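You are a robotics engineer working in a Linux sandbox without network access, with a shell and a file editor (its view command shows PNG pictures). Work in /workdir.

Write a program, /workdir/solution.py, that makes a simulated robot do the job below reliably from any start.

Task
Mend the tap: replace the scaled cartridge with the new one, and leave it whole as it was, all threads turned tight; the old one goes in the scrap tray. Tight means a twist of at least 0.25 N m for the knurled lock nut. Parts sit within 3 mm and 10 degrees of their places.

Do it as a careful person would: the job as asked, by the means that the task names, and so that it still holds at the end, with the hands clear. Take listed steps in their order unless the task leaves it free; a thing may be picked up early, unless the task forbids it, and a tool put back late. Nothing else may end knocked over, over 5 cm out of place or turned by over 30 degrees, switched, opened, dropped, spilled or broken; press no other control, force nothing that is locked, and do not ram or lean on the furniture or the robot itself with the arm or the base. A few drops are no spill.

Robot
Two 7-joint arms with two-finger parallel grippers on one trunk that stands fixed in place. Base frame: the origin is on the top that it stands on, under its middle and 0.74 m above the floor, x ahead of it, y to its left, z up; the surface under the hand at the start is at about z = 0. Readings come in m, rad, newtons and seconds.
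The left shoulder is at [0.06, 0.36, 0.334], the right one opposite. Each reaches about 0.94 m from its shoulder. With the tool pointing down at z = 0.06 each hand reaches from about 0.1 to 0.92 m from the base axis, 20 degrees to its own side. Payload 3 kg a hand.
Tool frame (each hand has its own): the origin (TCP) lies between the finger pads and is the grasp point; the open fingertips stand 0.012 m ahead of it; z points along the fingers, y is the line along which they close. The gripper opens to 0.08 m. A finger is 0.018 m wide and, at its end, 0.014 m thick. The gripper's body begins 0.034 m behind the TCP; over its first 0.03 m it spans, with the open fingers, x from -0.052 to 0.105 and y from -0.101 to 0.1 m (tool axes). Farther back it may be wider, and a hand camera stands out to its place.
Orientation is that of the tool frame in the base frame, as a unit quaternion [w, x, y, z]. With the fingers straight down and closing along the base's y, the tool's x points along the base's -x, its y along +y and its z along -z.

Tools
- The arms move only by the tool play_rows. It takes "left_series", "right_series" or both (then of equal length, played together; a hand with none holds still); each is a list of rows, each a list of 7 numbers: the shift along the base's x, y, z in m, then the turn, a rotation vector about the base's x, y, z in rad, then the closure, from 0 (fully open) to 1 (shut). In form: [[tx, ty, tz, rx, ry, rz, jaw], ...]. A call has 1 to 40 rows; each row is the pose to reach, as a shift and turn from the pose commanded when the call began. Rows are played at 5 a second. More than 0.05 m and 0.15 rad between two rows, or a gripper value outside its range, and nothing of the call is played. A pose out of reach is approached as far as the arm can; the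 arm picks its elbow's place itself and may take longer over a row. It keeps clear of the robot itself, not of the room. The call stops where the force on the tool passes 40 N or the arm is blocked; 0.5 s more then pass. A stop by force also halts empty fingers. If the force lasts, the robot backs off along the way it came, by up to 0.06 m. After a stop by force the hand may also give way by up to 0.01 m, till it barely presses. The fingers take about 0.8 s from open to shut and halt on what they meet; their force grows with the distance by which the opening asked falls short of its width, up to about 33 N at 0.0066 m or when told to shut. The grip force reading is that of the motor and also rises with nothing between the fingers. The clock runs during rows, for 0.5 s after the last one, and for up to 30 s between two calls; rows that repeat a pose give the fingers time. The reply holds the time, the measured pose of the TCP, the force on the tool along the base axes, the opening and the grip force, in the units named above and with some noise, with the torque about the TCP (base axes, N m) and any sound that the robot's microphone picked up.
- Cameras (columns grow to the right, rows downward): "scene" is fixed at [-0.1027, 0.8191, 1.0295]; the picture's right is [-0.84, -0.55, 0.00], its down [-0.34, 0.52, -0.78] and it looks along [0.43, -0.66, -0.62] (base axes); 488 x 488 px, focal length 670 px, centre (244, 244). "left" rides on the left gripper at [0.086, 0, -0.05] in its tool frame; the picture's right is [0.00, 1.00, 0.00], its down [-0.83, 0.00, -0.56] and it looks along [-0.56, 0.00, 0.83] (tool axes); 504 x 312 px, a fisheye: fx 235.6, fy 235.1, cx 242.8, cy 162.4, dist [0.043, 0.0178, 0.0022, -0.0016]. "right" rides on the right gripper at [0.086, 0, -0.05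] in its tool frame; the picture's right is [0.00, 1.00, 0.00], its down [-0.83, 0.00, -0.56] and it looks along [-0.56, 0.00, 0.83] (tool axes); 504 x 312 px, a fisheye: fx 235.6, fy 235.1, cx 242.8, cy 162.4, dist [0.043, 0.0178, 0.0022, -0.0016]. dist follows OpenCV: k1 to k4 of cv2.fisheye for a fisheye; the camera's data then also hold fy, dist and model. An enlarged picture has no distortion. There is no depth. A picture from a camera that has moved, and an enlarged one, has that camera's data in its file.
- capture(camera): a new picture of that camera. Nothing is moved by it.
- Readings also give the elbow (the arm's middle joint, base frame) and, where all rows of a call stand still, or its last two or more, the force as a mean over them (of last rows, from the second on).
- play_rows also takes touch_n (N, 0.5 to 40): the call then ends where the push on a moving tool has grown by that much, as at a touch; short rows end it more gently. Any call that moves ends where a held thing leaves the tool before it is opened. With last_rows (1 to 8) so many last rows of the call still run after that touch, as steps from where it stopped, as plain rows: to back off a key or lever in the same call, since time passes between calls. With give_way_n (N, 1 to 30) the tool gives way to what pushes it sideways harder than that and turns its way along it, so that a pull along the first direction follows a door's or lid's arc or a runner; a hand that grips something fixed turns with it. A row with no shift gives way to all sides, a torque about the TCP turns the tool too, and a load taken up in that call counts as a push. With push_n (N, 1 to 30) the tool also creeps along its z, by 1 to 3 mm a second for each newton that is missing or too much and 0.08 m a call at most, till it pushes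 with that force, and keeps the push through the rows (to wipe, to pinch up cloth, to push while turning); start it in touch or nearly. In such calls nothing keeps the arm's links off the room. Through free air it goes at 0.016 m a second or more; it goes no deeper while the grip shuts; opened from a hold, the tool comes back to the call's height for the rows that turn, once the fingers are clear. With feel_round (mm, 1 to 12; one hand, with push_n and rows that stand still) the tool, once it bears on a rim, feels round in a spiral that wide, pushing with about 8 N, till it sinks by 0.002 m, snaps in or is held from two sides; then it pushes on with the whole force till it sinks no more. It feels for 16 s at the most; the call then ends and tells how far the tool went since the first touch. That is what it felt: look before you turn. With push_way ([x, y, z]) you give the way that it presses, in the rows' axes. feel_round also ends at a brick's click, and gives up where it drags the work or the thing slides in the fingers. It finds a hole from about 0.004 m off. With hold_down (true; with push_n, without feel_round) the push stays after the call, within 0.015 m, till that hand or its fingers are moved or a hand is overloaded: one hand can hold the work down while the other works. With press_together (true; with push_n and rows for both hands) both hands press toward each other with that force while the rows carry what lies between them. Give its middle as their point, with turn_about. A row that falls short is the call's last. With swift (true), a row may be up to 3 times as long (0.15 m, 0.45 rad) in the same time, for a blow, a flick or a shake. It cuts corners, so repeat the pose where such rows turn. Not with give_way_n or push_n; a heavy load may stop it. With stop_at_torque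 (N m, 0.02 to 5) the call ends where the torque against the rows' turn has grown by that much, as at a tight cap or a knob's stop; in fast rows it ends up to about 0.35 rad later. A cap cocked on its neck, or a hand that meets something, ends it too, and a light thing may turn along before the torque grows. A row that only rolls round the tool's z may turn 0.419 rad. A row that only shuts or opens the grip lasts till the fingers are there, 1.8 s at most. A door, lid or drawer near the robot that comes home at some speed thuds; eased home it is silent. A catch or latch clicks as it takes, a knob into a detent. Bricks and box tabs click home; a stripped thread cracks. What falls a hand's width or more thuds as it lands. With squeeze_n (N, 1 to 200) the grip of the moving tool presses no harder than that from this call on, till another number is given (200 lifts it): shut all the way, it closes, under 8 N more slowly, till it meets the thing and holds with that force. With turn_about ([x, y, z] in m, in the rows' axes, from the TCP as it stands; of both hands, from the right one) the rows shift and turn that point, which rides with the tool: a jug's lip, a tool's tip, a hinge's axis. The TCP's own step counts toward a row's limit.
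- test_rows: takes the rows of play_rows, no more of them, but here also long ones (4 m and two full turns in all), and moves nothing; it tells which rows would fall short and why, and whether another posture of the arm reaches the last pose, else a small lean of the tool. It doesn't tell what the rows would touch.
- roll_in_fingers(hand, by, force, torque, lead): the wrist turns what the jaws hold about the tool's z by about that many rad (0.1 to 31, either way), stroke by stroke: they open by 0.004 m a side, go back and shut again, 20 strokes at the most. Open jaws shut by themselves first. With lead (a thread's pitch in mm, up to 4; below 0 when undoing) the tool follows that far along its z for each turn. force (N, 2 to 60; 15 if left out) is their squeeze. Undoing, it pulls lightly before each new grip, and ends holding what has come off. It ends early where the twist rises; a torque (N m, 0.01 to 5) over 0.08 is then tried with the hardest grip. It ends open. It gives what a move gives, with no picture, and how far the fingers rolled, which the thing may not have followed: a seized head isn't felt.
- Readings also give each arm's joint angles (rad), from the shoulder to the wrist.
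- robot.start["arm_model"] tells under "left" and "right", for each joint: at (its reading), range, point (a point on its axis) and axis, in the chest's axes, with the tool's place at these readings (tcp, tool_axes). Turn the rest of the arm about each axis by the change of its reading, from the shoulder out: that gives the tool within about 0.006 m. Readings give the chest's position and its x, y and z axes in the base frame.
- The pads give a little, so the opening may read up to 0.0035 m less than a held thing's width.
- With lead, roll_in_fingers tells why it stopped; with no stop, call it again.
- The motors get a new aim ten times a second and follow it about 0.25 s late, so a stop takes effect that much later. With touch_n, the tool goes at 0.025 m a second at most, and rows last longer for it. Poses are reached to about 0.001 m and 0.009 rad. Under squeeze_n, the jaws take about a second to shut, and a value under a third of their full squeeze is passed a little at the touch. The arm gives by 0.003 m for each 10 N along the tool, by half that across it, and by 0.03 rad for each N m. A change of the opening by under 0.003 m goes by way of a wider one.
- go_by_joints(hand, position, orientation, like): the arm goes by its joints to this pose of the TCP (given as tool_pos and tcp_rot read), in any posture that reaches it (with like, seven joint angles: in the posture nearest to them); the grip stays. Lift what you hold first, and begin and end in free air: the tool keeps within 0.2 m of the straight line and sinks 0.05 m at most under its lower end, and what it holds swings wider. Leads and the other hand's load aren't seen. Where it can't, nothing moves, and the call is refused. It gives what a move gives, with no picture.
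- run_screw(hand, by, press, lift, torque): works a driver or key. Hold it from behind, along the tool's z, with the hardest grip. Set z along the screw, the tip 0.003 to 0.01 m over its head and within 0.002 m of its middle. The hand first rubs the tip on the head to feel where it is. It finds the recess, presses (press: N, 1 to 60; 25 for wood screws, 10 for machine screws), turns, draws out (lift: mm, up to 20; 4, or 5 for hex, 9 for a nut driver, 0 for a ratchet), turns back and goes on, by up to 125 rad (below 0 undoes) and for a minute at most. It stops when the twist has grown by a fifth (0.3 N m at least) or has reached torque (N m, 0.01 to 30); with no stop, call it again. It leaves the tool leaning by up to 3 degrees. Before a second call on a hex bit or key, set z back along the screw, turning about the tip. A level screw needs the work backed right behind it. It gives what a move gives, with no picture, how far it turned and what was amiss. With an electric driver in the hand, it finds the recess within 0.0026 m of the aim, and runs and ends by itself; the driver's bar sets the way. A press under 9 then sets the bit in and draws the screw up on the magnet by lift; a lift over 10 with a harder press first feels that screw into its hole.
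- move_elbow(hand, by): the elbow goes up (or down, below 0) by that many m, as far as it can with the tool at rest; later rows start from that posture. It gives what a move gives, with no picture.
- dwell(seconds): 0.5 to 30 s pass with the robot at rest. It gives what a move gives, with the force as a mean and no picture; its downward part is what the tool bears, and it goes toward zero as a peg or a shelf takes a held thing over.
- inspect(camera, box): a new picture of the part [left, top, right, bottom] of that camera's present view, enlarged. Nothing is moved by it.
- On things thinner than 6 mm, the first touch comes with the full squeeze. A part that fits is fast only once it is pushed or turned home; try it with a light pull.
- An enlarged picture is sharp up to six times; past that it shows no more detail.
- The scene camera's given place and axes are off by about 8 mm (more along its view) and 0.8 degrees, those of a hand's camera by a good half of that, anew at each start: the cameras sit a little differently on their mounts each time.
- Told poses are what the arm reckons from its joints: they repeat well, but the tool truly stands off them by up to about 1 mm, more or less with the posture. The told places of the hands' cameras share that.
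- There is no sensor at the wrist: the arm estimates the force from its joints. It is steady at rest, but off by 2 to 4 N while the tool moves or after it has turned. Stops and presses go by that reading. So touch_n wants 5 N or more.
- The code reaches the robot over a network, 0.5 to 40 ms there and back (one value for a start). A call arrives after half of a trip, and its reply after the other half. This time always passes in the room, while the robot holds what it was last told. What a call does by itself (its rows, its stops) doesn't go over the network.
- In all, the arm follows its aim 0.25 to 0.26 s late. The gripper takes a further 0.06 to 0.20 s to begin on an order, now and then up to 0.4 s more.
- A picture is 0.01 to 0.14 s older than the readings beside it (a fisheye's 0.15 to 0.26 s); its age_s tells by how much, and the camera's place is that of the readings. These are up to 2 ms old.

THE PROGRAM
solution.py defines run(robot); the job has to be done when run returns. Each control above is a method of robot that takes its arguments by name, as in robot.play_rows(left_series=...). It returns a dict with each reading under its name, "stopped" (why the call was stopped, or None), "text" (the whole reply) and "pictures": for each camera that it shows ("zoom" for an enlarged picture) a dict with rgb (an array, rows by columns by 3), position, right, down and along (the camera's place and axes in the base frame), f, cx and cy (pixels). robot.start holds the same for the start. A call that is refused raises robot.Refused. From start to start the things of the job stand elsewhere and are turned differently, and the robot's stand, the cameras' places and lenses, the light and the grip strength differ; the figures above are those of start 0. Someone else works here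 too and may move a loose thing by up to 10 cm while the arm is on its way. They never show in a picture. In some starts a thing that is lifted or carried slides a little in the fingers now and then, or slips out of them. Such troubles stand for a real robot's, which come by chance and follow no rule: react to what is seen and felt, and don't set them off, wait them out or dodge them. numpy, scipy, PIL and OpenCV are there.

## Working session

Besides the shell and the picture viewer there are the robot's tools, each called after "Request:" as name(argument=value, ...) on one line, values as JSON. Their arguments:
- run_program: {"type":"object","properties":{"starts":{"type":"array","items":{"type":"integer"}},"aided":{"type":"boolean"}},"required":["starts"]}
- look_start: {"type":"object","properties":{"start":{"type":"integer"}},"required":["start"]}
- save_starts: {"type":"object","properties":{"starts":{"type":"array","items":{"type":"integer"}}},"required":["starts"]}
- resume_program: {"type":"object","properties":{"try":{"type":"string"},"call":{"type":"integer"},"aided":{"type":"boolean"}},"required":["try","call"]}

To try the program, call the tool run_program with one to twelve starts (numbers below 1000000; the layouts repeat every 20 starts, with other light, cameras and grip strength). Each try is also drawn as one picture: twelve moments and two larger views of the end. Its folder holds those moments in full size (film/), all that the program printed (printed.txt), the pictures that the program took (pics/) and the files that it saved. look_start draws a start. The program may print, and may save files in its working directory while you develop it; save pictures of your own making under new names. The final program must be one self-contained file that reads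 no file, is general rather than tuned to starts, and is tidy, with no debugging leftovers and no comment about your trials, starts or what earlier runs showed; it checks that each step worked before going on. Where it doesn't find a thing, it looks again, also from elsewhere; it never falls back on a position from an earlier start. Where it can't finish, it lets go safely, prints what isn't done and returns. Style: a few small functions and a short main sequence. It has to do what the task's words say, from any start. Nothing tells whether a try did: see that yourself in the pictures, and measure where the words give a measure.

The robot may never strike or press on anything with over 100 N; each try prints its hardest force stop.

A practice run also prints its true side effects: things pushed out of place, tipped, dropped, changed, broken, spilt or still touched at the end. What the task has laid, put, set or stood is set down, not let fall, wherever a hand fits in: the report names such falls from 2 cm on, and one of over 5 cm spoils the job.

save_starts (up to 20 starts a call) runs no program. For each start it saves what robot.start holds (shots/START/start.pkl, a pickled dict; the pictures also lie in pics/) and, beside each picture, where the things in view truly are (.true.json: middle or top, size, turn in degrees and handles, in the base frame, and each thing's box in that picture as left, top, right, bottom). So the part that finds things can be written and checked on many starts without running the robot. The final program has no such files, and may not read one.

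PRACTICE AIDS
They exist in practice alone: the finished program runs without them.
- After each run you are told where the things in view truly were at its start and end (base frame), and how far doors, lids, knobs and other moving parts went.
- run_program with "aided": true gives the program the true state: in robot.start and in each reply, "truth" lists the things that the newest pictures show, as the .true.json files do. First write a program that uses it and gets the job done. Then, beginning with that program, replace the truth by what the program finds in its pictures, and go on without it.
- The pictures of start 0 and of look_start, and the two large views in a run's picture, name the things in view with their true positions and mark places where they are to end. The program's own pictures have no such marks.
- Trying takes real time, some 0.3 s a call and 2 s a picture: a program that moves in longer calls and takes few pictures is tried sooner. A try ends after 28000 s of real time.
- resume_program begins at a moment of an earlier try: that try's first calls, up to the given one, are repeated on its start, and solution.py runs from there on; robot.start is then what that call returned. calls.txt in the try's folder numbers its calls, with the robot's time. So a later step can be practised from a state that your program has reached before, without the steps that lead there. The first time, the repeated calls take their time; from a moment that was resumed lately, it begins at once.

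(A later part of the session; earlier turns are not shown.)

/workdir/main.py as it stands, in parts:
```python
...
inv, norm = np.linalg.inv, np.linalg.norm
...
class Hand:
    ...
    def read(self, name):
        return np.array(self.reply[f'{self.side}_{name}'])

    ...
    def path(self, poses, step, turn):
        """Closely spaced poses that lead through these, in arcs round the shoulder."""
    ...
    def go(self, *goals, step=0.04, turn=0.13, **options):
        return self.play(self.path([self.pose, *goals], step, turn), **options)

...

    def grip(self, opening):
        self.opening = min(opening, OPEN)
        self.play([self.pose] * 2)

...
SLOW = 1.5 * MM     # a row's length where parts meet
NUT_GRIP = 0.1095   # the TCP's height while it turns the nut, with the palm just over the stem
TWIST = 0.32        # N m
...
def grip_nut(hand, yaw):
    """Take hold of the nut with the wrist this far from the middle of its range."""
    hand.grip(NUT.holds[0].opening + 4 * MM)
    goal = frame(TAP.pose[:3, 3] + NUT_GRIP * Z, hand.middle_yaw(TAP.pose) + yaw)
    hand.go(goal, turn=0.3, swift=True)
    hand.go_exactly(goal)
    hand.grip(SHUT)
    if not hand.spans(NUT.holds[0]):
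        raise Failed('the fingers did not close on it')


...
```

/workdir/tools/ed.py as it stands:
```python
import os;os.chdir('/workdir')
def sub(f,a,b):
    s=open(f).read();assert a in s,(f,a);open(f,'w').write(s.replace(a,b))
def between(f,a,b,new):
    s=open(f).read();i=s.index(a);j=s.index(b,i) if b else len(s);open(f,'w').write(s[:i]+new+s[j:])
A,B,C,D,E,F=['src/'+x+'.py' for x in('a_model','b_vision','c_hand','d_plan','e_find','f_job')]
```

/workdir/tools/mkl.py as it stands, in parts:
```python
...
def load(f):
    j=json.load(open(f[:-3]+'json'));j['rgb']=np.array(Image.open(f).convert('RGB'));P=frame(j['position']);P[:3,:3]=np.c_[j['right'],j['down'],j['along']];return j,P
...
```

```bash
cd /workdir && cut -c1-300 runs/029_start52/log.txt; grep -E "CAL|STEP|new cartridge|thrust" runs/027_start52/log.txt | cut -c1-200 | head -70
```

```text
  3 confirm knurled lock nut 0.34 shift [-0.2  0.   0. ] yaw 0.0 tilt 0.0 | err [-0.6  0.2 -0. ] yaw 10 tilt 0
grip [ -0.1  -0.2 109.1] yaw 23 tilt 0.5 F [ 2.9 -3.3  0.6] M [-0.15  0.06  0.01] 0.0437 30.9 [-0.54 -0.47  1.69  2.72  0.96  0.58  0.7 ] ([0.275, 0.05, 0.098], -10.0, 0) ([0.274, 0.05, 0.103], 0.0, 0)
end True [  0.4  -0.4 108.9] yaw -224 tilt 0.1 F [ 1.5 -5.8  0.7] M [ 0.53  0.15 -0.15] 0.0437 30.7 [-0.65  0.31  1.45  2.75 -0.75  0.47 -2.42] ([0.275, 0.05, 0.097], 102.0, 0) ([0.274, 0.05, 0.103], 0.0, 0)
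grip [ -0.3  -0.5 109.2] yaw 24 tilt 0.2 F [ 3.1 -0.9  0.4] M [-0.14  0.4   0.1 ] 0.043 31.3 [-0.53 -0.46  1.69  2.73  0.94  0.57  0.72] ([0.275, 0.05, 0.097], 102.0, 0) ([0.274, 0.05, 0.103], 0.0, 0)
end True [  0.6  -0.6 108.3] yaw -224 tilt 0.4 F [ 5.6 -4.5  1.1] M [0.34 0.59 0.06] 0.043 30.8 [-0.65  0.33  1.45  2.75 -0.79  0.48 -2.39] ([0.275, 0.05, 0.096], 215.0, 0) ([0.274, 0.05, 0.103], 0.0, 0)
grip [ -0.6  -0.5 109.2] yaw 24 tilt 0.1 F [ 3.2  0.7 -1. ] M [-0.27  0.29  0.13] 0.0428 31.5 [-0.52 -0.48  1.68  2.72  0.98  0.59  0.7 ] ([0.275, 0.05, 0.096], 215.0, 0) ([0.274, 0.05, 0.103], 0.0, 0)
end True [  0.2  -0.2 108.5] yaw -224 tilt 0.1 F [-2.2 -0.7  4.4] M [ 0.81 -0.3  -0.03] 0.0423 29.3 [-0.65  0.32  1.45  2.75 -0.76  0.47 -2.41] ([0.275, 0.05, 0.095], -29.0, 0) ([0.274, 0.05, 0.103], 0.0, 0)
grip [  0.   -0.2 109.5] yaw 23 tilt 0.4 F [ 2.3 -0.2 -0.6] M [-0.07  0.18  0.03] 0.0432 30.3 [-0.53 -0.49  1.68  2.72  0.98  0.61  0.68] ([0.275, 0.05, 0.095], -29.0, 0) ([0.274, 0.05, 0.103], 0.0, 0)
end True [  0.3  -0.1 108.7] yaw -225 tilt 0.2 F [ 1.3 -6.1  0. ] M [ 0.7   0.33 -0.06] 0.043 30.3 [-0.64  0.29  1.46  2.76 -0.71  0.45 -2.45] ([0.275, 0.05, 0.094], 85.0, 0) ([0.274, 0.05, 0.103], 0.0, 0)
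grip [ -0.6   0.1 109.3] yaw -14 tilt 0.3 F [-1.8 -0.2  1.4] M [-0.03 -0.16  0.16] 0.0432 31.1 [-0.54 -0.37  1.68  2.74  0.82  0.5   0.15] ([0.275, 0.05, 0.094], 85.0, 0) ([0.274, 0.05, 0.103], 0.0, 0)
   !! 43 ['stopped: the force on the tool passed its limit at 40 N (the readings are from after the stop); the commanded pose is now the measured one', 'fingers rolled: 0.716', 'strokes: 1']
roll [  0.2   0.  108.2] yaw -67 tilt 0.3 F [-2.7  2.2  7.5] M [ 0.4   0.   -0.02] 0.0432 31.4 [-0.6  -0.16  1.67  2.78  0.46  0.38 -0.52] ([0.275, 0.05, 0.093], 32.0, 0) ([0.274, 0.05, 0.103], 0.0, 0)
grip [  0.    0.  110.1] yaw -15 tilt 0.0 F [-0.3  0.3  1.8] M [-0.1  -0.02  0.01] 0.0428 31.2 [-0.54 -0.35  1.68  2.74  0.8   0.49  0.15] ([0.275, 0.05, 0.093], 32.0, 0) ([0.274, 0.05, 0.103], 0.0, 0)
   !! 50 ['fingers rolled: 0.716', 'strokes: 2', 'stopped: the twist at the wrist rose to the torque asked for']
   ** 50 693.0 knurled lock nut LOST [0.275, 0.05, 0.093] -58.0 -> [0.275, 0.05, 0.093] -108.0 tilt 0
roll [  0.8  -0.6 109.4] yaw -33 tilt 0.0 F [ 0.7 -1.3  0.2] M [0.21 0.05 0.1 ] 0.0654 0.1 [-0.57 -0.26  1.68  2.76  0.64  0.43 -0.06] ([0.275, 0.05, 0.093], -18.0, 0) ([0.274, 0.05, 0.102], 0.0, 0)
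grip [  0.7  -0.2 110. ] yaw -14 tilt 0.1 F [-0.8 -2.1  1.4] M [ 0.25 -0.17  0.02] 0.0437 31.1 [-0.55 -0.32  1.68  2.75  0.75  0.48  0.19] ([0.275, 0.05, 0.093], -18.0, 0) ([0.274, 0.05, 0.102], 0.0, 0)
   !! 57 ['fingers rolled: 0.75', 'strokes: 3', 'stopped: the twist at the wrist rose to the torque asked for']
roll [  0.4  -0.3 112.2] yaw -57 tilt 0.3 F [ 1.2 -1.   0.2] M [ 0.2   0.19 -0.02] 0.0666 0.2 [-0.52 -0.16  1.58  2.79  0.44  0.38 -0.34] ([0.275, 0.05, 0.093], -21.0, 0) ([0.274, 0.05, 0.102], 0.0, 0)
grip [ -1.1   0.1 109.2] yaw -15 tilt 0.1 F [ 2.1  1.5 -0.5] M [-0.52  0.3   0.02] 0.0435 31.0 [-0.55 -0.3   1.67  2.76  0.72  0.45  0.2 ] ([0.275, 0.05, 0.093], -21.0, 0) ([0.274, 0.05, 0.102], 0.0, 0)
   !! 64 ['fingers rolled: 0.384', 'strokes: 2', 'stopped: the twist at the wrist rose to the torque asked for']
roll [ -0.9   1.1 109.5] yaw -43 tilt 0.1 F [-0.3 -2.   0.6] M [0.28 0.06 0.11] 0.066 0.1 [-0.56 -0.19  1.63  2.78  0.51  0.4  -0.15] ([0.275, 0.05, 0.093], -23.0, 0) ([0.274, 0.05, 0.102], 0.0, 0)
grip [ -0.3   0.  109.1] yaw -14 tilt 0.5 F [1.3 0.3 0.3] M [-0.12  0.2  -0.05] 0.0432 31.7 [-0.56 -0.28  1.68  2.76  0.7   0.44  0.23] ([0.275, 0.05, 0.093], -23.0, 0) ([0.274, 0.05, 0.102], 0.0, 0)
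   !! 71 ['fingers rolled: 0.0', 'strokes: 2', 'stopped: the twist at the wrist rose to the torque asked for']
roll [ -0.1  -0.1 108.9] yaw -13 tilt 0.5 F [ 2.6 -0.3  0.9] M [-0.12  0.33  0.05] 0.0651 0.1 [-0.56 -0.28  1.68  2.76  0.7   0.44  0.25] ([0.275, 0.05, 0.093], -23.0, 0) ([0.274, 0.05, 0.102], 0.0, 0)
grip [ -0.1  -0.1 109.3] yaw -14 tilt 0.1 F [ 1.9 -0.5 -0.8] M [-0.49  0.3   0.15] 0.0432 31.1 [-0.56 -0.28  1.67  2.76  0.68  0.44  0.23] ([0.275, 0.05, 0.093], -23.0, 0) ([0.274, 0.05, 0.102], 0.0, 0)
   !! 75 ['fingers rolled: 0.017', 'strokes: 2', 'stopped: the twist at the wrist rose to the torque asked for']
roll [  0.   -0.1 109.2] yaw -17 tilt 0.5 F [ 1.2 -0.5  0.2] M [0.03 0.09 0.11] 0.0655 0.0 [-0.56 -0.26  1.67  2.76  0.66  0.43  0.21] ([0.275, 0.05, 0.093], -23.0, 0) ([0.274, 0.05, 0.102], 0.0, 0)
TIME 106 {'play_rows': (67, 61), 'dwell': (1, 0), 'inspect': (1, 1), 'roll_in_fingers': (6, 43)}
FINAL {'new cartridge': ([0.274, 0.05, 0.102], -90.0, 0), 'heat limit ring': ([0.381, -0.16, 0.005], -90.0, 0), 'stem adapter': ([0.38, -0.08, 0.011], -90.0, 0), 'tap lever': ([0.394, -0.26, 0.012], -90.0, 0), 'knurled lock nut': ([0.275, 0.05, 0.093], -113.0, 0), 'dome cover': ([0.26, -0.26, 0.026]
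CAL [ 0.2748  0.0502  0.     -0.0025 -0.0005  0.0025 -0.0092 -0.0048 -0.0015 -0.0008] [0.11 0.13 0.17 0.25 0.2  0.21 0.32 0.07 0.03 0.11]
STEP take_off tap lever 46 71.1
   kinds [0.37 0.11 0.31]  64 examine new cartridge 0.37 shift [ 0.5 -5.6  0. ] yaw -100.6 tilt 0.0 | err [-0.3  0.4 -0.7] yaw 1 tilt 0
STEP take_off stem adapter 88 134.1
  92 confirm new cartridge 0.38 shift [-0.4  1.   0. ] yaw -2.0 tilt 0.0 | err [-0.6  1.4 -0.7] yaw -1 tilt 0
STEP take_off dome cover 113 165.9
  117 confirm new cartridge 0.37 shift [ 0.2 -0.7  0. ] yaw -0.8 tilt 0.0 | err [-0.4  0.7 -0.7] yaw -1 tilt 0
STEP take_off heat limit ring 147 207.3
  151 confirm new cartridge 0.38 shift [ 0.5 -0.5 -0. ] yaw -0.8 tilt 0.0 | err [ 0.2  0.2 -0.7] yaw -2 tilt 0
STEP take_off knurled lock nut 178 244.8
  182 confirm new cartridge 0.38 shift [-0.1  0.4  0. ] yaw 0.4 tilt 0.0 | err [ 0.1  0.6 -0.7] yaw -2 tilt 0
STEP take_off thrust ring 258 366.7
  262 confirm new cartridge 0.39 shift [-0.   0.4  0. ] yaw 0.8 tilt 0.0 | err [ 0.   1.  -0.7] yaw -1 tilt 0
PLAN thrust ring 4 [ 0.275  0.05   0.112 -0.002  0.     0.   ] [ 0.34  -0.04   0.014 -0.002  0.     0.   ] room 1.8 cost 0.89
  271 confirm thrust ring 0.34 shift [-0.2  0.   0. ] yaw 0.0 tilt 0.0 | err [-0.4  0.2  0. ] yaw -0 tilt 0
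  283 in hand thrust ring 0.42 shift [ 1.4  0.  -0.9] yaw -0.7 tilt 1.2 | err [ 0.7 -0.2 -1.3] yaw -1 tilt 0
   ** 284 396.8 thrust ring LOST [0.34, -0.04, 0.022] -90.0 -> [0.341, -0.039, 0.004] -74.0 tilt 0
   put thrust ring [-0.3  0.2  6.6] [-0.8  0.4 -0.5]
thrust ring: it is no longer in the fingers
STEP take_off thrust ring 287 399.7
  293 confirm new cartridge 0.39 shift [-0.1 -0.5  0. ] yaw 0.9 tilt 0.0 | err [-0.   0.5 -0.7] yaw -0 tilt 0
   kinds [0.59 0.3  0.5 ]  307 examine thrust ring 0.59 shift [ 0.9  0.  -6.6] yaw -159.9 tilt 0.0 | err [-0.4  0.3  0. ] yaw -176 tilt 0
STEP scrap scaled cartridge 307 417.7
  311 confirm new cartridge 0.39 shift [-0.1  0.3  0. ] yaw -1.4 tilt 0.0 | err [-0.1  0.8 -0.7] yaw -2 tilt 0
  312 confirm thrust ring 0.53 shift [0.2 0.4 0. ] yaw 0.0 tilt 0.0 | err [-0.2  0.6  0. ] yaw -176 tilt 0
STEP put_on new cartridge 342 456.2
  347 confirm new cartridge 0.39 shift [ 0.3 -0.4  0. ] yaw 2.0 tilt 0.0 | err [ 0.1  0.4 -0.7] yaw 0 tilt 0
  348 confirm thrust ring 0.52 shift [ 0.2 -0.4  0. ] yaw 0.0 tilt 0.0 | err [0.  0.3 0. ] yaw -176 tilt 0
PLAN new cartridge 65 [ 0.211  0.082  0.068 -1.004  0.     0.   ] [ 0.275  0.05   0.134 -0.002  0.     0.   ] room 0.8 cost 1.51
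  357 confirm new cartridge 0.39 shift [-0.   0.1  0. ] yaw -0.1 tilt 0.0 | err [ 0.1  0.5 -0.7] yaw 0 tilt 0
  369 in hand new cartridge 0.37 shift [-1.1 -0.2  0.2] yaw 0.3 tilt 0.4 | err [ 0.2  0.1 -0.1] yaw 0 tilt 0
   put new cartridge [ 0.1 -0.1 -0.1] [-1.   1.4  0.6]
  377 confirm new cartridge 0.34 shift [-0.1 -0.3  0. ] yaw 0.4 tilt 0.0 | err [ 0.2 -0.2 -0.7] yaw 0 tilt 0
STEP put_on thrust ring 377 499.8
  382 confirm thrust ring 0.51 shift [ 0.2 -0.1  0. ] yaw 0.0 tilt 0.0 | err [0.3 0.2 0. ] yaw -176 tilt 0
PLAN thrust ring 4 [ 0.341 -0.04   0.013 -2.007  0.     0.   ] [0.275 0.05  0.112 0.783 0.    0.   ] room 1.8 cost 0.97
  391 confirm thrust ring 0.48 shift [-0.1  0.7  0. ] yaw 0.0 tilt 0.0 | err [0.1 0.9 0. ] yaw -176 tilt 0
  403 in hand thrust ring 0.34 shift [ 0.7  0.7 -0.5] yaw -1.0 tilt 1.0 | err [-0.2  0.6 -0.7] yaw -176 tilt 0
   put thrust ring [ 0.9 -0.  -0.2] [-1.5  0.3  0.1]
  411 confirm thrust ring 0.30 shift [0.1 0.3 0. ] yaw 0.0 tilt 0.0 | err [-0.1 -0.6  0. ] yaw -175 tilt 0
STEP put_on knurled lock nut 411 547.2
STEP tighten knurled lock nut 444 591.0
STEP tighten knurled lock nut 476 631.0
STEP tighten knurled lock nut 550 747.2
STEP tighten knurled lock nut 632 909.4
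STEP tighten knurled lock nut 706 984.3
STEP tighten knurled lock nut 782 1080.4
STEP put_on heat limit ring 828 1149.9
STEP put_on dome cover 859 1194.9
STEP put_on stem adapter 891 1239.6
STEP put_on tap lever 921 1275.1
FINAL {'new cartridge': ([0.274, 0.05, 0.102], -90.0, 0), 'tap lever': ([0.249, 0.05, 0.14], -90.0, 3), 'dome cover': ([0.275, 0.05, 0.1], -90.0, 0), 'leaflet': ([0.534, 0.092, 0.133], -78.0, 0), 'scr
```

```bash
cd /workdir && python - <<'E'
import sys;sys.path.insert(0,'tools')
from ed import *
sub(F,"NUT_GRIP = 0.1095   #","NUT_GRIP = 0.112    #")
E
cat src/*.py > main.py; grep -A40 'STEP tighten' runs/027_start34/log.txt | grep -E 'twist|!!' | cut -c1-200; grep FINAL runs/027_start34/log.txt
```

```text
   !! 526 ['fingers rolled: 1.868', 'strokes: 3', 'stopped: the twist at the wrist rose to the torque asked for']
   twist ([0.375, 0.15, 0.093], 241.0, 0)
   !! 531 ['fingers rolled: 1.71', 'strokes: 3', 'stopped: the twist at the wrist rose to the torque asked for']
   twist ([0.375, 0.15, 0.093], 240.0, 0)
FINAL {'new cartridge': ([0.374, 0.15, 0.102], -90.0, 0), 'tap lever': ([0.349, 0.151, 0.14], -90.0, 3), 'dome cover': ([0.374, 0.151, 0.1], -90.0, 0), 'leaflet': ([0.594, 0.08, 0.133], -99.0, 0), 'scrap tray': ([0.309, -0.113, 0.015], 0.0, 0), 'heat limit ring': ([0.376, 0.15, 0.114], -90.0, 0), 'stem adapter': ([0.375, 0.151, 0.132], -90.0, 0), 'scaled cartridge': ([0.308, -0.113, 0.041], -91.0, 0), 'knurled lock nut': ([0.375, 0.15, 0.093], 150.0, 0), 'thrust ring': ([0.375, 0.15, 0.102], 132.0, 0)}
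```

Request:
resume_program(try="027_start52", call=454, aided=true)

```text
start 52: the program ran to its end; ended at 715 s after 78 calls; force stops 6, the hardest at 50 N; side effects: hk lock nut is still touched; picture: runs/030_start52/film.png
truly, at the start (base frame, m): new cartridge middle [0.21, 0.083, 0.037], turned -148.0 degrees; tap lever middle [0.249, 0.05, 0.14], turned -90.0 degrees; dome cover middle [0.275, 0.05, 0.1], turned -90.0 degrees; scrap top [0.243, -0.123, 0.004], turned -177.0 degrees; tool box lid middle [0.564, 0.57, 0.167], turned to -0.0 degrees (shut 0.0, open 105.0); leaflet middle [0.534, 0.092, 0.133], turned -78.0 degrees; tool box middle [0.565, 0.57, 0.062], turned -87.0 degrees
truly, at the end (base frame, m): new cartridge middle [0.274, 0.05, 0.102], turned -90.0 degrees; thrust ring middle [0.275, 0.051, 0.102], turned 85.0 degrees; heat limit ring middle [0.381, -0.16, 0.005], turned -90.0 degrees; stem adapter middle [0.38, -0.08, 0.011], turned -90.0 degrees; tap lever middle [0.394, -0.26, 0.012], turned -90.0 degrees; knurled lock nut middle [0.275, 0.05, 0.093], turned -100.0 degrees; dome cover middle [0.26, -0.26, 0.026], turned -90.0 degrees; scaled cartridge middle [0.243, -0.122, 0.041], turned -90.0 degrees; scrap top [0.243, -0.123, 0.004], turned -177.0 degrees; scrap tray middle [0.243, -0.123, 0.015], turned -177.0 degrees; leaflet middle [0.534, 0.092, 0.133], turned -78.0 degrees
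truly, parts that move: tool box lid turns from 0 (shut) to 105 (open) degrees: -0 at the start, -0 to -0 on the way, -0 at the end
```

```bash
cd /workdir && cut -c1-230 runs/030_start52/log.txt
```

```text
  3 confirm knurled lock nut 0.34 shift [-0.1 -0.1  0. ] yaw 0.0 tilt 0.0 | err [-0.5  0.1 -0. ] yaw 10 tilt 0
grip [  0.1  -0.2 111.6] yaw 24 tilt 0.2 F [ 0.7  0.1 -0.1] M [-0.22 -0.16 -0.1 ] 0.0437 30.8 [-0.51 -0.48  1.67  2.73  0.96  0.59  0.7 ] ([0.275, 0.05, 0.098], -11.0, 0) ([0.274, 0.05, 0.103], 0.0, 0)
end True [  0.4  -0.1 110.9] yaw -225 tilt 0.3 F [ 4.1 -9.6 -6.2] M [ 0.36  0.05 -0.32] 0.0437 30.7 [-0.17 -0.02  1.14  2.8   0.05  0.34 -2.99] ([0.275, 0.05, 0.097], 102.0, 0) ([0.274, 0.05, 0.103], 0.0, 0)
grip [  0.   -0.1 112.5] yaw 24 tilt 0.5 F [ 2.3 -3.5 -1. ] M [-0.19  0.02 -0.04] 0.0433 30.7 [-0.52 -0.32  1.64  2.75  0.76  0.48  0.84] ([0.275, 0.05, 0.097], 101.0, 0) ([0.274, 0.05, 0.103], 0.0, 0)
end True [  0.1  -0.1 110.9] yaw -224 tilt 0.3 F [ 1.2 -2.5  7.4] M [ 0.82  0.03 -0.36] 0.0432 30.6 [-0.13 -0.02  1.11  2.8   0.04  0.34 -2.97] ([0.275, 0.05, 0.096], 215.0, 0) ([0.274, 0.05, 0.103], 0.0, 0)
grip [ -0.8  -0.6 112.1] yaw 24 tilt 0.1 F [ 0.   1.2 -0.9] M [-0.25 -0.13 -0.06] 0.0428 30.9 [-0.48 -0.1   1.51  2.79  0.29  0.37  1.17] ([0.275, 0.05, 0.096], 216.0, 0) ([0.274, 0.05, 0.103], 0.0, 0)
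end True [  0.3  -0.2 111. ] yaw -225 tilt 0.0 F [-3.4 -1.1 -1.4] M [ 1.01 -0.56 -0.27] 0.0423 29.7 [-0.04 -0.01  1.01  2.8   0.03  0.35 -2.98] ([0.275, 0.05, 0.095], -29.0, 0) ([0.274, 0.05, 0.103], 0.0, 0)
grip [ -0.8  -0.5 112.8] yaw 24 tilt 0.4 F [ 5.1 -7.7 -2.7] M [-0.1  -0.08 -0.11] 0.043 30.8 [-0.46 -0.12  1.5   2.79  0.32  0.37  1.15] ([0.275, 0.05, 0.095], -29.0, 0) ([0.274, 0.05, 0.103], 0.0, 0)
end True [  0.3  -0.2 111.1] yaw -224 tilt 0.5 F [-2.  -2.4  4.6] M [ 0.94 -0.17 -0.25] 0.0428 29.9 [-0.03 -0.02  1.    2.8   0.04  0.34 -2.98] ([0.275, 0.05, 0.094], 88.0, 0) ([0.274, 0.05, 0.103], 0.0, 0)
grip [  0.3  -0.1 111.7] yaw -14 tilt 0.2 F [-0.8 -1.4 -0.1] M [-0.27 -0.03 -0.01] 0.043 31.0 [-0.36 -0.04  1.35  2.8   0.12  0.35  0.63] ([0.275, 0.05, 0.094], 87.0, 0) ([0.274, 0.05, 0.103], 0.0, 0)
   !! 43 ['stopped: the force on the tool passed its limit at 50 N (the readings are from after the stop); the commanded pose is now the measured one', 'fingers rolled: 0.017', 'strokes: 1']
roll [  1.4  -0.8 111.8] yaw -21 tilt 1.6 F [-2.7  0.9  2.8] M [-0.11 -0.11 -0.13] 0.0432 31.0 [-0.43 -0.02  1.4   2.78  0.01  0.39  0.6 ] ([0.275, 0.05, 0.094], 76.0, 0) ([0.274, 0.05, 0.103], 0.0, 0)
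grip [  0.1  -0.1 112. ] yaw -14 tilt 0.3 F [ 0.6 -0.5  0.8] M [-0.41 -0.06 -0.18] 0.0435 30.7 [-0.38 -0.05  1.38  2.8   0.15  0.36  0.6 ] ([0.275, 0.05, 0.094], 76.0, 0) ([0.274, 0.05, 0.103], 0.0, 0)
   !! 50 ['stopped: the force on the tool passed its limit at 40 N (the readings are from after the stop); the commanded pose is now the measured one', 'fingers rolled: 0.0', 'strokes: 0']
roll [ -0.1  -0.4 113. ] yaw -14 tilt 0.6 F [-1.9  0.5  3.7] M [ 0.26  0.01 -0.14] 0.0433 30.6 [-0.38 -0.06  1.38  2.79  0.15  0.38  0.61] ([0.275, 0.05, 0.094], 76.0, 0) ([0.274, 0.05, 0.103], 0.0, 0)
grip [ -0.2  -0.2 111.5] yaw -14 tilt 0.4 F [-0.5  1.1  0.7] M [-0.19  0.01 -0.07] 0.0435 31.1 [-0.38 -0.05  1.38  2.8   0.14  0.35  0.62] ([0.275, 0.05, 0.094], 76.0, 0) ([0.274, 0.05, 0.103], 0.0, 0)
   !! 57 ['stopped: the force on the tool passed its limit at 40 N (the readings are from after the stop); the commanded pose is now the measured one', 'fingers rolled: 0.175', 'strokes: 1']
   ~~ 57 687.2 knurled lock nut in hand [-0.3  0.1 17.5 90.4  0. ] -> [-1.8 -0.  20.  96.5  0. ] at [0.275, 0.05, 0.094]
roll [ -1.4   1.1 114. ] yaw -35 tilt 0.8 F [ 0.6 -3.6 -2.3] M [ 0.6  -0.17 -0.21] 0.043 29.8 [-0.33 -0.09  1.36  2.81  0.27  0.35  0.17] ([0.275, 0.05, 0.094], 62.0, 0) ([0.274, 0.05, 0.103], 0.0, 0)
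grip [ -0.1  -0.1 112.5] yaw -14 tilt 0.1 F [ 0.3 -1.4  0. ] M [ 0.26 -0.12 -0.12] 0.043 31.0 [-0.44 -0.09  1.47  2.8   0.26  0.36  0.54] ([0.275, 0.05, 0.094], 62.0, 0) ([0.274, 0.05, 0.103], 0.0, 0)
   !! 64 ['stopped: the force on the tool passed its limit at 40 N (the readings are from after the stop); the commanded pose is now the measured one', 'fingers rolled: 0.367', 'strokes: 1']
roll [  0.6  -0.6 111.6] yaw -43 tilt 0.5 F [ 1.1 -4.1  0.6] M [ 0.07  0.17 -0.16] 0.0432 31.3 [-0.42 -0.04  1.41  2.79  0.1   0.36  0.14] ([0.275, 0.05, 0.093], 38.0, 0) ([0.274, 0.05, 0.103], 0.0, 0)
grip [  0.1  -0.1 112.2] yaw -14 tilt 0.2 F [0.9 0.2 1.6] M [0.3  0.08 0.  ] 0.043 31.2 [-0.46 -0.08  1.48  2.8   0.24  0.36  0.55] ([0.275, 0.05, 0.093], 37.0, 0) ([0.274, 0.05, 0.103], 0.0, 0)
   !! 71 ['stopped: the force on the tool passed its limit at 40 N (the readings are from after the stop); the commanded pose is now the measured one', 'fingers rolled: 0.192', 'strokes: 1']
roll [ -0.3   0.2 112.5] yaw -30 tilt 0.1 F [-0.3 -0.6 -0.3] M [-0.02 -0.09 -0.21] 0.0428 29.9 [-0.39 -0.06  1.4   2.8   0.18  0.36  0.31] ([0.275, 0.05, 0.093], 18.0, 0) ([0.274, 0.05, 0.103], 0.0, 0)
grip [ -0.1   0.  111.9] yaw -14 tilt 0.4 F [0.6 1.4 2.8] M [ 0.34  0.16 -0.02] 0.0437 31.2 [-0.44 -0.08  1.45  2.8   0.22  0.35  0.56] ([0.275, 0.05, 0.093], 18.0, 0) ([0.274, 0.05, 0.103], 0.0, 0)
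   !! 78 ['stopped: the force on the tool passed its limit at 40 N (the readings are from after the stop); the commanded pose is now the measured one', 'fingers rolled: 0.367', 'strokes: 1']
roll [  0.4   0.  111.9] yaw -44 tilt 0.5 F [ 0.6 -4.4 -1.7] M [ 0.12  0.   -0.37] 0.0437 30.9 [-0.33 -0.04  1.33  2.8   0.14  0.35  0.1 ] ([0.275, 0.05, 0.093], -10.0, 0) ([0.274, 0.05, 0.102], 0.0, 0)
TIME 102 {'play_rows': (70, 73), 'dwell': (1, 0), 'inspect': (1, 1), 'roll_in_fingers': (6, 28)}
FINAL {'new cartridge': ([0.274, 0.05, 0.102], -90.0, 0), 'heat limit ring': ([0.381, -0.16, 0.005], -90.0, 0), 'stem adapter': ([0.38, -0.08, 0.011], -90.0, 0), 'tap lever': ([0.394, -0.26, 0.012], -90.0, 0), 'knurled lock nut': 
```

```bash
cd /workdir && python - <<'E'
import pickle,glob,numpy as np
np.set_printoptions(suppress=True,linewidth=200,precision=2)
s=pickle.load(open(sorted(glob.glob('shots/*/start.pkl'))[0],'rb'))
import pprint;pprint.pprint(s['arm_model']['left'],width=200,compact=True)
for run in ('027_start52',):
  last=None
  for f in sorted(glob.glob('runs/%s/fit_*.pkl'%run))[:110]:
    d=pickle.load(open(f,'rb'));r=d['read']
    for side,sg in(('left',1),('right',-1)):
        p=np.array(r[side+'_tool_pos'])
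        if abs(p[1])>0.6: continue
        q=np.array(r[side+'_joint angles'])
        if last is not None and abs(q-last).max()<0.05: continue
        last=q;v=p[:2]-(0.06,0.36*sg)
        print(f[-8:-4],side,d['tag'][:7],d['name'][:8],'reach %.2f bear %.2f z %.2f'%(np.hypot(*v),np.arctan2(v[1],v[0]),p[2]),q,np.array(r[side+'_elbow']))
E
```

```text
{'at': [0.13736, -0.41225, 0.10228, 2.47819, 0.04643, 1.07408, 0.20892],
 'axis': [[0.0, 0.0, -1.0], [0.1369, 0.9906, 0.0], [0.3968, -0.0549, -0.9162], [0.229, 0.9726, 0.0409], [-0.8601, 0.1824, 0.4765], [0.2076, 0.9782, 0.0001], [-0.0002, -0.0001, 1.0]],
 'point': [[0.06, 0.36, 0.0], [0.06, 0.36, 0.0], [-0.0654, 0.3773, 0.2896], [0.0079, 0.3587, 0.3224], [0.3758, 0.2767, 0.2119], [0.3758, 0.2767, 0.2119], [0.4619, 0.2585, 0.105]],
 'range': [[-2.86234, 2.86234], [-1.72788, 1.72788], [-2.86234, 2.86234], [0.10472, 3.03687], [-2.86234, 2.86234], [-0.57596, 3.12414], [-3.64774, 2.07694]],
 'slides': [False, False, False, False, False, False, False],
 'tcp': [0.4619, 0.2585, 0.005],
 'tool_axes': [[-1.0, 0.0002, -0.0002], [0.0002, 1.0, 0.0001], [0.0002, 0.0001, -1.0]]}
0055 left examine scrap tr reach 0.63 bear -1.13 z 0.13 [ 0.5   0.71  0.64  1.73 -0.07  1.02  1.09] [0.26 0.19 0.53]
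0064 left examine new cart reach 0.43 bear -1.01 z 0.23 [ 0.07 -0.1   0.82  2.4   0.42  1.11  0.63] [0.08 0.3  0.65]
0068 left confirm tap leve reach 0.38 bear -0.96 z 0.19 [ 0.11 -0.41  0.93  2.75  0.52  0.72  0.59] [-0.03  0.3   0.64]
0080 left in hand tap leve reach 0.72 bear -1.04 z 0.03 [ 0.57  1.07  0.63  1.4  -0.72  0.91  1.39] [0.29 0.15 0.43]
0088 left confirm tap leve reach 0.72 bear -1.04 z 0.06 [ 0.54  1.03  0.67  1.4  -0.64  0.97  1.33] [0.29 0.16 0.44]
0091 left confirm scrap tr reach 0.54 bear -1.02 z 0.33 [-0.15  0.44  1.16  1.82  0.11  1.47  1.01] [0.23 0.31 0.61]
0097 left confirm stem ada reach 0.38 bear -0.96 z 0.19 [-0.15 -0.63  1.22  2.72  0.82  0.85  0.37] [-0.09  0.26  0.61]
0105 left in hand stem ada reach 0.54 bear -0.94 z 0.04 [-1.28 -0.83  2.27  2.13  1.06  0.71  0.26] [0.04 0.09 0.51]
0113 left confirm stem ada reach 0.54 bear -0.94 z 0.07 [-1.23 -0.76  2.2   2.16  0.99  0.74  0.3 ] [0.04 0.1  0.53]
0116 left confirm scrap tr reach 0.54 bear -1.01 z 0.33 [-1.27 -0.44  1.95  1.78  0.74  1.74  0.52] [0.09 0.18 0.61]
0127 left confirm dome cov reach 0.38 bear -0.96 z 0.16 [-0.19 -0.47  1.29  2.75  0.76  0.68 -0.1 ] [-0.05  0.26  0.63]
0139 left in hand dome cov reach 0.65 bear -1.26 z 0.05 [ 0.72  0.83  0.58  1.76 -0.65  0.75  1.12] [0.24 0.14 0.5 ]
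0147 left confirm dome cov reach 0.65 bear -1.26 z 0.09 [ 0.7   0.77  0.61  1.78 -0.6   0.79  1.1 ] [0.23 0.15 0.51]
0150 left confirm scrap tr reach 0.56 bear -1.05 z 0.33 [0.17 0.38 0.82 1.73 0.23 1.49 0.95] [0.22 0.27 0.61]
0158 left confirm heat lim reach 0.38 bear -0.96 z 0.17 [ 0.1  -0.34  0.95  2.77  0.48  0.64  0.63] [-0.01  0.3   0.65]
0170 left in hand heat lim reach 0.61 bear -1.02 z 0.03 [ 0.37  0.83  0.65  1.9  -0.78  0.68  1.5 ] [0.3  0.21 0.5 ]
0178 left confirm heat lim reach 0.61 bear -1.02 z 0.06 [ 0.35  0.76  0.69  1.93 -0.72  0.72  1.47] [0.29 0.22 0.52]
0181 left confirm scrap tr reach 0.57 bear -1.05 z 0.33 [-0.02  0.53  1.11  1.7   0.05  1.48  1.08] [0.25 0.29 0.59]
0189 left confirm knurled  reach 0.38 bear -0.96 z 0.16 [-0.24 -0.53  1.33  2.74  0.83  0.73  0.37] [-0.06  0.25  0.62]
0235 left confirm knurled  reach 0.38 bear -0.97 z 0.16 [-1.24  0.3   2.11  2.77 -0.48  0.58  2.07] [0.14 0.39 0.65]
0239 left confirm knurled  reach 0.38 bear -0.97 z 0.16 [-1.13  0.38  1.98  2.77 -0.63  0.63  1.41] [0.17 0.41 0.64]
0250 left in hand knurled  reach 0.34 bear -0.62 z 0.05 [-0.56  0.38  0.91  2.77 -1.14  0.32  1.43] [0.23 0.39 0.61]
0258 left confirm knurled  reach 0.34 bear -0.62 z 0.08 [-0.85  0.25  1.27  2.84 -0.81  0.33  1.19] [0.19 0.39 0.63]
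0261 left confirm scrap tr reach 0.53 bear -1.01 z 0.33 [-0.25  0.47  1.26  1.85  0.07  1.45  1.04] [0.24 0.33 0.6 ]
0271 left confirm thrust r reach 0.38 bear -0.96 z 0.16 [-1.2   0.32  2.07  2.77 -0.51  0.6   1.32] [0.15 0.39 0.65]
0283 left in hand thrust r reach 0.49 bear -0.96 z 0.03 [-1.41 -0.6   2.49  2.33  0.87  0.47  0.35] [0.07 0.12 0.56]
0292 left confirm scrap tr reach 0.53 bear -1.01 z 0.33 [-0.24  0.48  1.26  1.85  0.06  1.46  1.04] [0.24 0.32 0.6 ]
0307 left examine thrust r reach 0.61 bear -0.94 z 0.21 [ 0.06  0.7   0.96  1.73 -0.25  1.23  1.07] [0.3  0.28 0.55]
0310 left confirm scrap tr reach 0.53 bear -1.00 z 0.33 [-0.24  0.43  1.24  1.86  0.1   1.46  1.01] [0.23 0.32 0.61]
0320 left confirm tap leve reach 0.66 bear -1.05 z 0.33 [ 0.29  0.84  1.    1.21 -0.13  1.64  1.19] [0.29 0.22 0.51]
0324 left confirm scaled c reach 0.38 bear -0.96 z 0.18 [-0.11 -0.54  1.17  2.73  0.73  0.78  0.44] [-0.06  0.27  0.62]
0334 left in hand scaled c reach 0.52 bear -1.21 z 0.09 [-0.89 -0.64  2.16  2.28  0.89  0.68  0.6 ] [-0.03  0.14  0.56]
0342 left confirm scaled c reach 0.52 bear -1.21 z 0.13 [-0.79 -0.58  2.03  2.29  0.79  0.74  0.67] [-0.03  0.16  0.58]
0345 left confirm scrap tr reach 0.53 bear -1.01 z 0.33 [-1.28 -0.41  1.97  1.8   0.72  1.72  0.53] [0.09 0.19 0.61]
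0357 left confirm new cart reach 0.32 bear -1.07 z 0.12 [-1.06  0.4   1.9   2.93 -0.86  0.51  0.66] [0.18 0.41 0.64]
0369 left in hand new cart reach 0.38 bear -0.97 z 0.17 [-1.29  0.36  2.17  2.77 -0.52  0.63  1.33] [0.14 0.41 0.65]
0380 left confirm scrap tr reach 0.55 bear -1.03 z 0.33 [-0.19  0.56  1.26  1.79 -0.    1.46  1.11] [0.26 0.32 0.59]
0391 left confirm thrust r reach 0.49 bear -0.96 z 0.06 [-0.3   0.93  1.16  2.31 -1.27  0.88 -0.24] [0.34 0.37 0.5 ]
0403 left in hand thrust r reach 0.38 bear -0.96 z 0.17 [-1.32  0.32  2.2   2.77 -0.46  0.61  2.07] [0.14 0.39 0.65]
0411 left confirm thrust r reach 0.38 bear -0.96 z 0.16 [-1.26  0.3   2.14  2.78 -0.47  0.58  2.08] [0.14 0.39 0.65]
0414 left confirm scrap tr reach 0.56 bear -1.04 z 0.33 [-0.12  0.55  1.2   1.75  0.02  1.47  1.11] [0.26 0.31 0.59]
0424 left confirm knurled  reach 0.35 bear -0.62 z 0.08 [-1.04 -0.28  1.88  2.82  0.89  0.36 -0.01] [0.07 0.22 0.63]
0436 left in hand knurled  reach 0.38 bear -0.96 z 0.19 [-0.17 -0.64  1.23  2.72  0.84  0.86  0.36] [-0.09  0.25  0.6 ]
0444 left confirm knurled  reach 0.38 bear -0.96 z 0.16 [-0.24 -0.56  1.33  2.73  0.86  0.76  0.36] [-0.07  0.25  0.61]
0447 left confirm scrap tr reach 0.60 bear -1.08 z 0.33 [-1.44 -0.61  2.1   1.52  0.87  1.82  0.6 ] [0.1  0.14 0.57]
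0455 left confirm knurled  reach 0.38 bear -0.96 z 0.16 [-0.23 -0.52  1.33  2.74  0.83  0.72  0.38] [-0.06  0.25  0.62]
0482 left confirm scrap tr reach 0.60 bear -1.08 z 0.33 [-1.56 -0.52  2.29  1.54  0.77  1.75  0.65] [0.12 0.16 0.58]
```

```bash
cd /workdir && cat tools/sim.py; python - <<'E'
import pickle,numpy as np
L=pickle.load(open('tools/layouts.pkl','rb'))
print(type(L)); 
k=list(L)[0] if isinstance(L,dict) else 0
print({a:(type(b)) for a,b in L[k].items()} if isinstance(L[k],dict) else [type(x) for x in L[k]])
E
```

```text
"offline planning over layouts"
import sys;sys.path.insert(0,'/workdir/tools')
from ft import *
L=pickle.load(open('/workdir/tools/layouts.pkl','rb'));base=ROOM.skin.copy()
class R: start={'pictures':{'left':0,'right':0}}
Hand.can_reach=lambda s,way:all(.28<s.reach(moved(p,.21*Z))<.78 for p in way)
ims=[]
for k in sorted(L):
    if len(sys.argv)>1 and str(k) not in sys.argv[1:]:continue
    (tap,tray,new),cl=L[k];set_tap(frame(np.round(tap[:3,3]*40)/40));TRAY.pose,NEW.pose=tray,new;ROOM.skin=np.vstack([base,cl])
    if k==15: NEW.pose=frame((.2295,-.1216,0),np.radians(73))
    if k==6: NEW.pose=frame((.0826,.0383,0),np.radians(66))
    hand=min([Hand(R,s) for s in('left','right')],key=awkwardness);t0=time.time();out=[]
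    def do(part,targets):
        c=plan(hand,part,targets,grasps(part))
        if not c: out.append(part.name+' NONE');part.pose=targets[0];return
        h,g,t=c
        if tilt_of(g)>.01 or h is not part.holds[0] or abs(moved(inv(g),h.height*MM*Z)[0])>MM or (plan.info[0]<3.2*MM and part not in REVERSIBLE): out.append('%s h%d lean %.0f aside %.0f room %.1f'%(part.name[:6],h.height,np.degrees(tilt_of(g)),moved(inv(g),h.height*MM*Z)[0]/MM,plan.info[0]/MM))
        yaws.append('%.0f>%.0f'%(np.degrees(yaw_of(part.pose@g)),np.degrees(yaw_of(t@g))));part.pose=t
    yaws=[]
    for p in STACK[::-1]: do(p,parking_places(hand,p))
    do(OLD,tray_places(hand))
    im=np.zeros((240,400,3),np.uint8)
    for t in THINGS:
        for p in moved(t.pose,t.skin): cv2.circle(im,(int(200+p[1]*360),int(p[0]*360)),0,(120,120,120) if t is ROOM else (255,255,0) if t in STACK else (255,80,80))
    cv2.putText(im,'%d %s'%(k,hand.side),(2,12),0,.45,(0,255,0));ims.append(im)
    for p in (NEW,*STACK): do(p,turned(seat_of(p),p.alike or 12))
    print(k,hand.side,'%.0fs'%(time.time()-t0),out,' '.join(yaws).replace('-0','0').replace('0>0','.'),flush=True)
ims+=[ims[0]*0]*(-len(ims)%4)
cv2.imwrite('/tmp/m.png',np.vstack([np.hstack(ims[i:i+4]) for i in range(0,len(ims),4)])[...,::-1])
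<class 'dict'>
[<class 'list'>, <class 'numpy.ndarray'>]
```

```bash
cd /workdir && python - <<'E'
import pickle,numpy as np
np.set_printoptions(suppress=True,linewidth=200,precision=2,floatmode='fixed')
L=pickle.load(open('tools/layouts.pkl','rb'))
for k in sorted(L):
    ps=np.array([p[:2,3] for p in L[k][0]])
    rl,rr=(np.linalg.norm(ps-(0.06,0.36*s),axis=1) for s in(1,-1))
    aw=lambda r:(abs(r-.53)+(.03,0,0)).max()
    print('%2d'%k,ps.ravel(),'L',rl,'R',rr,'left' if aw(rl)<aw(rr) else 'right')
E
```

```text
 0 [ 0.33  0.05  0.19 -0.17  0.21 -0.03] L [0.41 0.55 0.41] R [0.49 0.23 0.36] left
 1 [ 0.38  0.16  0.28 -0.07  0.45  0.03] L [0.37 0.49 0.51] R [0.61 0.36 0.55] right
 2 [ 0.38  0.10  0.37 -0.20  0.16 -0.09] L [0.41 0.64 0.46] R [0.56 0.35 0.29] left
 3 [ 0.33  0.10  0.32 -0.19  0.34 -0.04] L [0.37 0.61 0.49] R [0.53 0.30 0.43] left
 4 [ 0.38  0.12  0.37 -0.13  0.25  0.10] L [0.40 0.58 0.32] R [0.57 0.39 0.50] right
 5 [ 0.27  0.15  0.26 -0.16  0.20  0.07] L [0.30 0.56 0.32] R [0.55 0.28 0.46] right
 6 [ 0.32  0.20  0.31 -0.10  0.08  0.04] L [0.30 0.52 0.32] R [0.62 0.37 0.40] right
 7 [ 0.33  0.11  0.17 -0.08  0.36 -0.01] L [0.37 0.45 0.48] R [0.54 0.30 0.46] left
 8 [ 0.32  0.10  0.31 -0.20  0.23 -0.08] L [0.37 0.61 0.47] R [0.53 0.30 0.33] left
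 9 [ 0.38  0.20  0.37 -0.10  0.36  0.06] L [0.36 0.56 0.43] R [0.64 0.40 0.52] right
11 [ 0.27  0.05  0.18  0.01  0.29 -0.08] L [0.38 0.37 0.50] R [0.46 0.38 0.36] right
12 [ 0.28  0.05  0.24 -0.13  0.20  0.07] L [0.38 0.52 0.32] R [0.47 0.29 0.46] left
14 [ 0.38  0.15  0.31 -0.11  0.28  0.11] L [0.39 0.54 0.33] R [0.60 0.35 0.52] right
15 [ 0.33 -0.10  0.27 -0.32  0.23 -0.12] L [0.53 0.71 0.51] R [0.37 0.22 0.29] left
16 [0.32 0.24 0.18 0.13 0.34 0.12] L [0.29 0.26 0.37] R [0.66 0.50 0.55] right
18 [0.38 0.20 0.39 0.01 0.43 0.13] L [0.35 0.48 0.43] R [0.65 0.49 0.61] right
19 [ 0.37  0.15  0.36 -0.15  0.40  0.28] L [0.38 0.60 0.35] R [0.59 0.37 0.72] left
```

```bash
cd /workdir && python - <<'E'
import sys;sys.path.insert(0,'tools')
from ed import *
sub(F,'''    hand.go(goal, turn=0.3, swift=True)
''','''    hand.go(goal, turn=0.3, swift=True)
    hand.lean_upper_arm()
''')
sub(C,'''    def grip(self, opening):''','''    def lean_upper_arm(self):
        """Keep the upper arm off the vertical, where the joints say little about the force on the tool."""
        if abs(self.read('joint angles')[1]) < 0.3:
            self.reply = self.robot.move_elbow(hand=self.side, by=-0.04)

    def grip(self, opening):''')
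E
cat src/*.py > main.py; python - <<'E'
import json,glob,numpy as np
for k in (10,13,17):
    T={}
    for f in glob.glob('/workdir/shots/%d/pics/*.true.json'%k):
        j=json.load(open(f))
        for t in (j if isinstance(j,list) else j.get('things',[])): T[t['name']]=t.get('centre') or t.get('top')
    ps=np.array([T.get(n,[9,9])[:2] for n in('dome cover','scrap','new cartridge')])
    print(k,ps.ravel(),[np.linalg.norm(ps-(0.06,0.36*s),axis=1).round(2) for s in(1,-1)])
E
```

```text
10 [ 0.375  0.15   0.365 -0.15   0.354 -0.041] [array([0.38, 0.59, 0.5 ]), array([0.6 , 0.37, 0.43])]
13 [ 0.375  0.15   0.365 -0.15   0.17   0.09 ] [array([0.38, 0.59, 0.29]), array([0.6 , 0.37, 0.46])]
17 [ 0.325  0.1    0.211 -0.054  0.379 -0.026] [array([0.37, 0.44, 0.5 ]), array([0.53, 0.34, 0.46])]
```

Request:
resume_program(try="027_start52", call=454, aided=true)

```text
start 52: the program ran to its end; ended at 770 s after 74 calls; force stops 2, the hardest at 40 N; side effects: none; picture: runs/031_start52/film.png
truly, at the start (base frame, m): new cartridge middle [0.21, 0.083, 0.037], turned -148.0 degrees; tap lever middle [0.249, 0.05, 0.14], turned -90.0 degrees; dome cover middle [0.275, 0.05, 0.1], turned -90.0 degrees; scrap top [0.243, -0.123, 0.004], turned -177.0 degrees; tool box lid middle [0.564, 0.57, 0.167], turned to -0.0 degrees (shut 0.0, open 105.0); leaflet middle [0.534, 0.092, 0.133], turned -78.0 degrees; tool box middle [0.565, 0.57, 0.062], turned -87.0 degrees
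truly, at the end (base frame, m): new cartridge middle [0.274, 0.05, 0.102], turned -90.0 degrees; thrust ring middle [0.275, 0.051, 0.102], turned 85.0 degrees; heat limit ring middle [0.381, -0.16, 0.005], turned -90.0 degrees; stem adapter middle [0.38, -0.08, 0.011], turned -90.0 degrees; tap lever middle [0.394, -0.26, 0.012], turned -90.0 degrees; knurled lock nut middle [0.275, 0.05, 0.093], turned -120.0 degrees; dome cover middle [0.26, -0.26, 0.026], turned -90.0 degrees; scaled cartridge middle [0.243, -0.122, 0.041], turned -90.0 degrees; scrap top [0.243, -0.123, 0.004], turned -177.0 degrees; scrap tray middle [0.243, -0.123, 0.015], turned -177.0 degrees; leaflet middle [0.534, 0.092, 0.133], turned -78.0 degrees
truly, parts that move: tool box lid turns from 0 (shut) to 105 (open) degrees: -0 at the start, -0 to -0 on the way, -0 at the end
```

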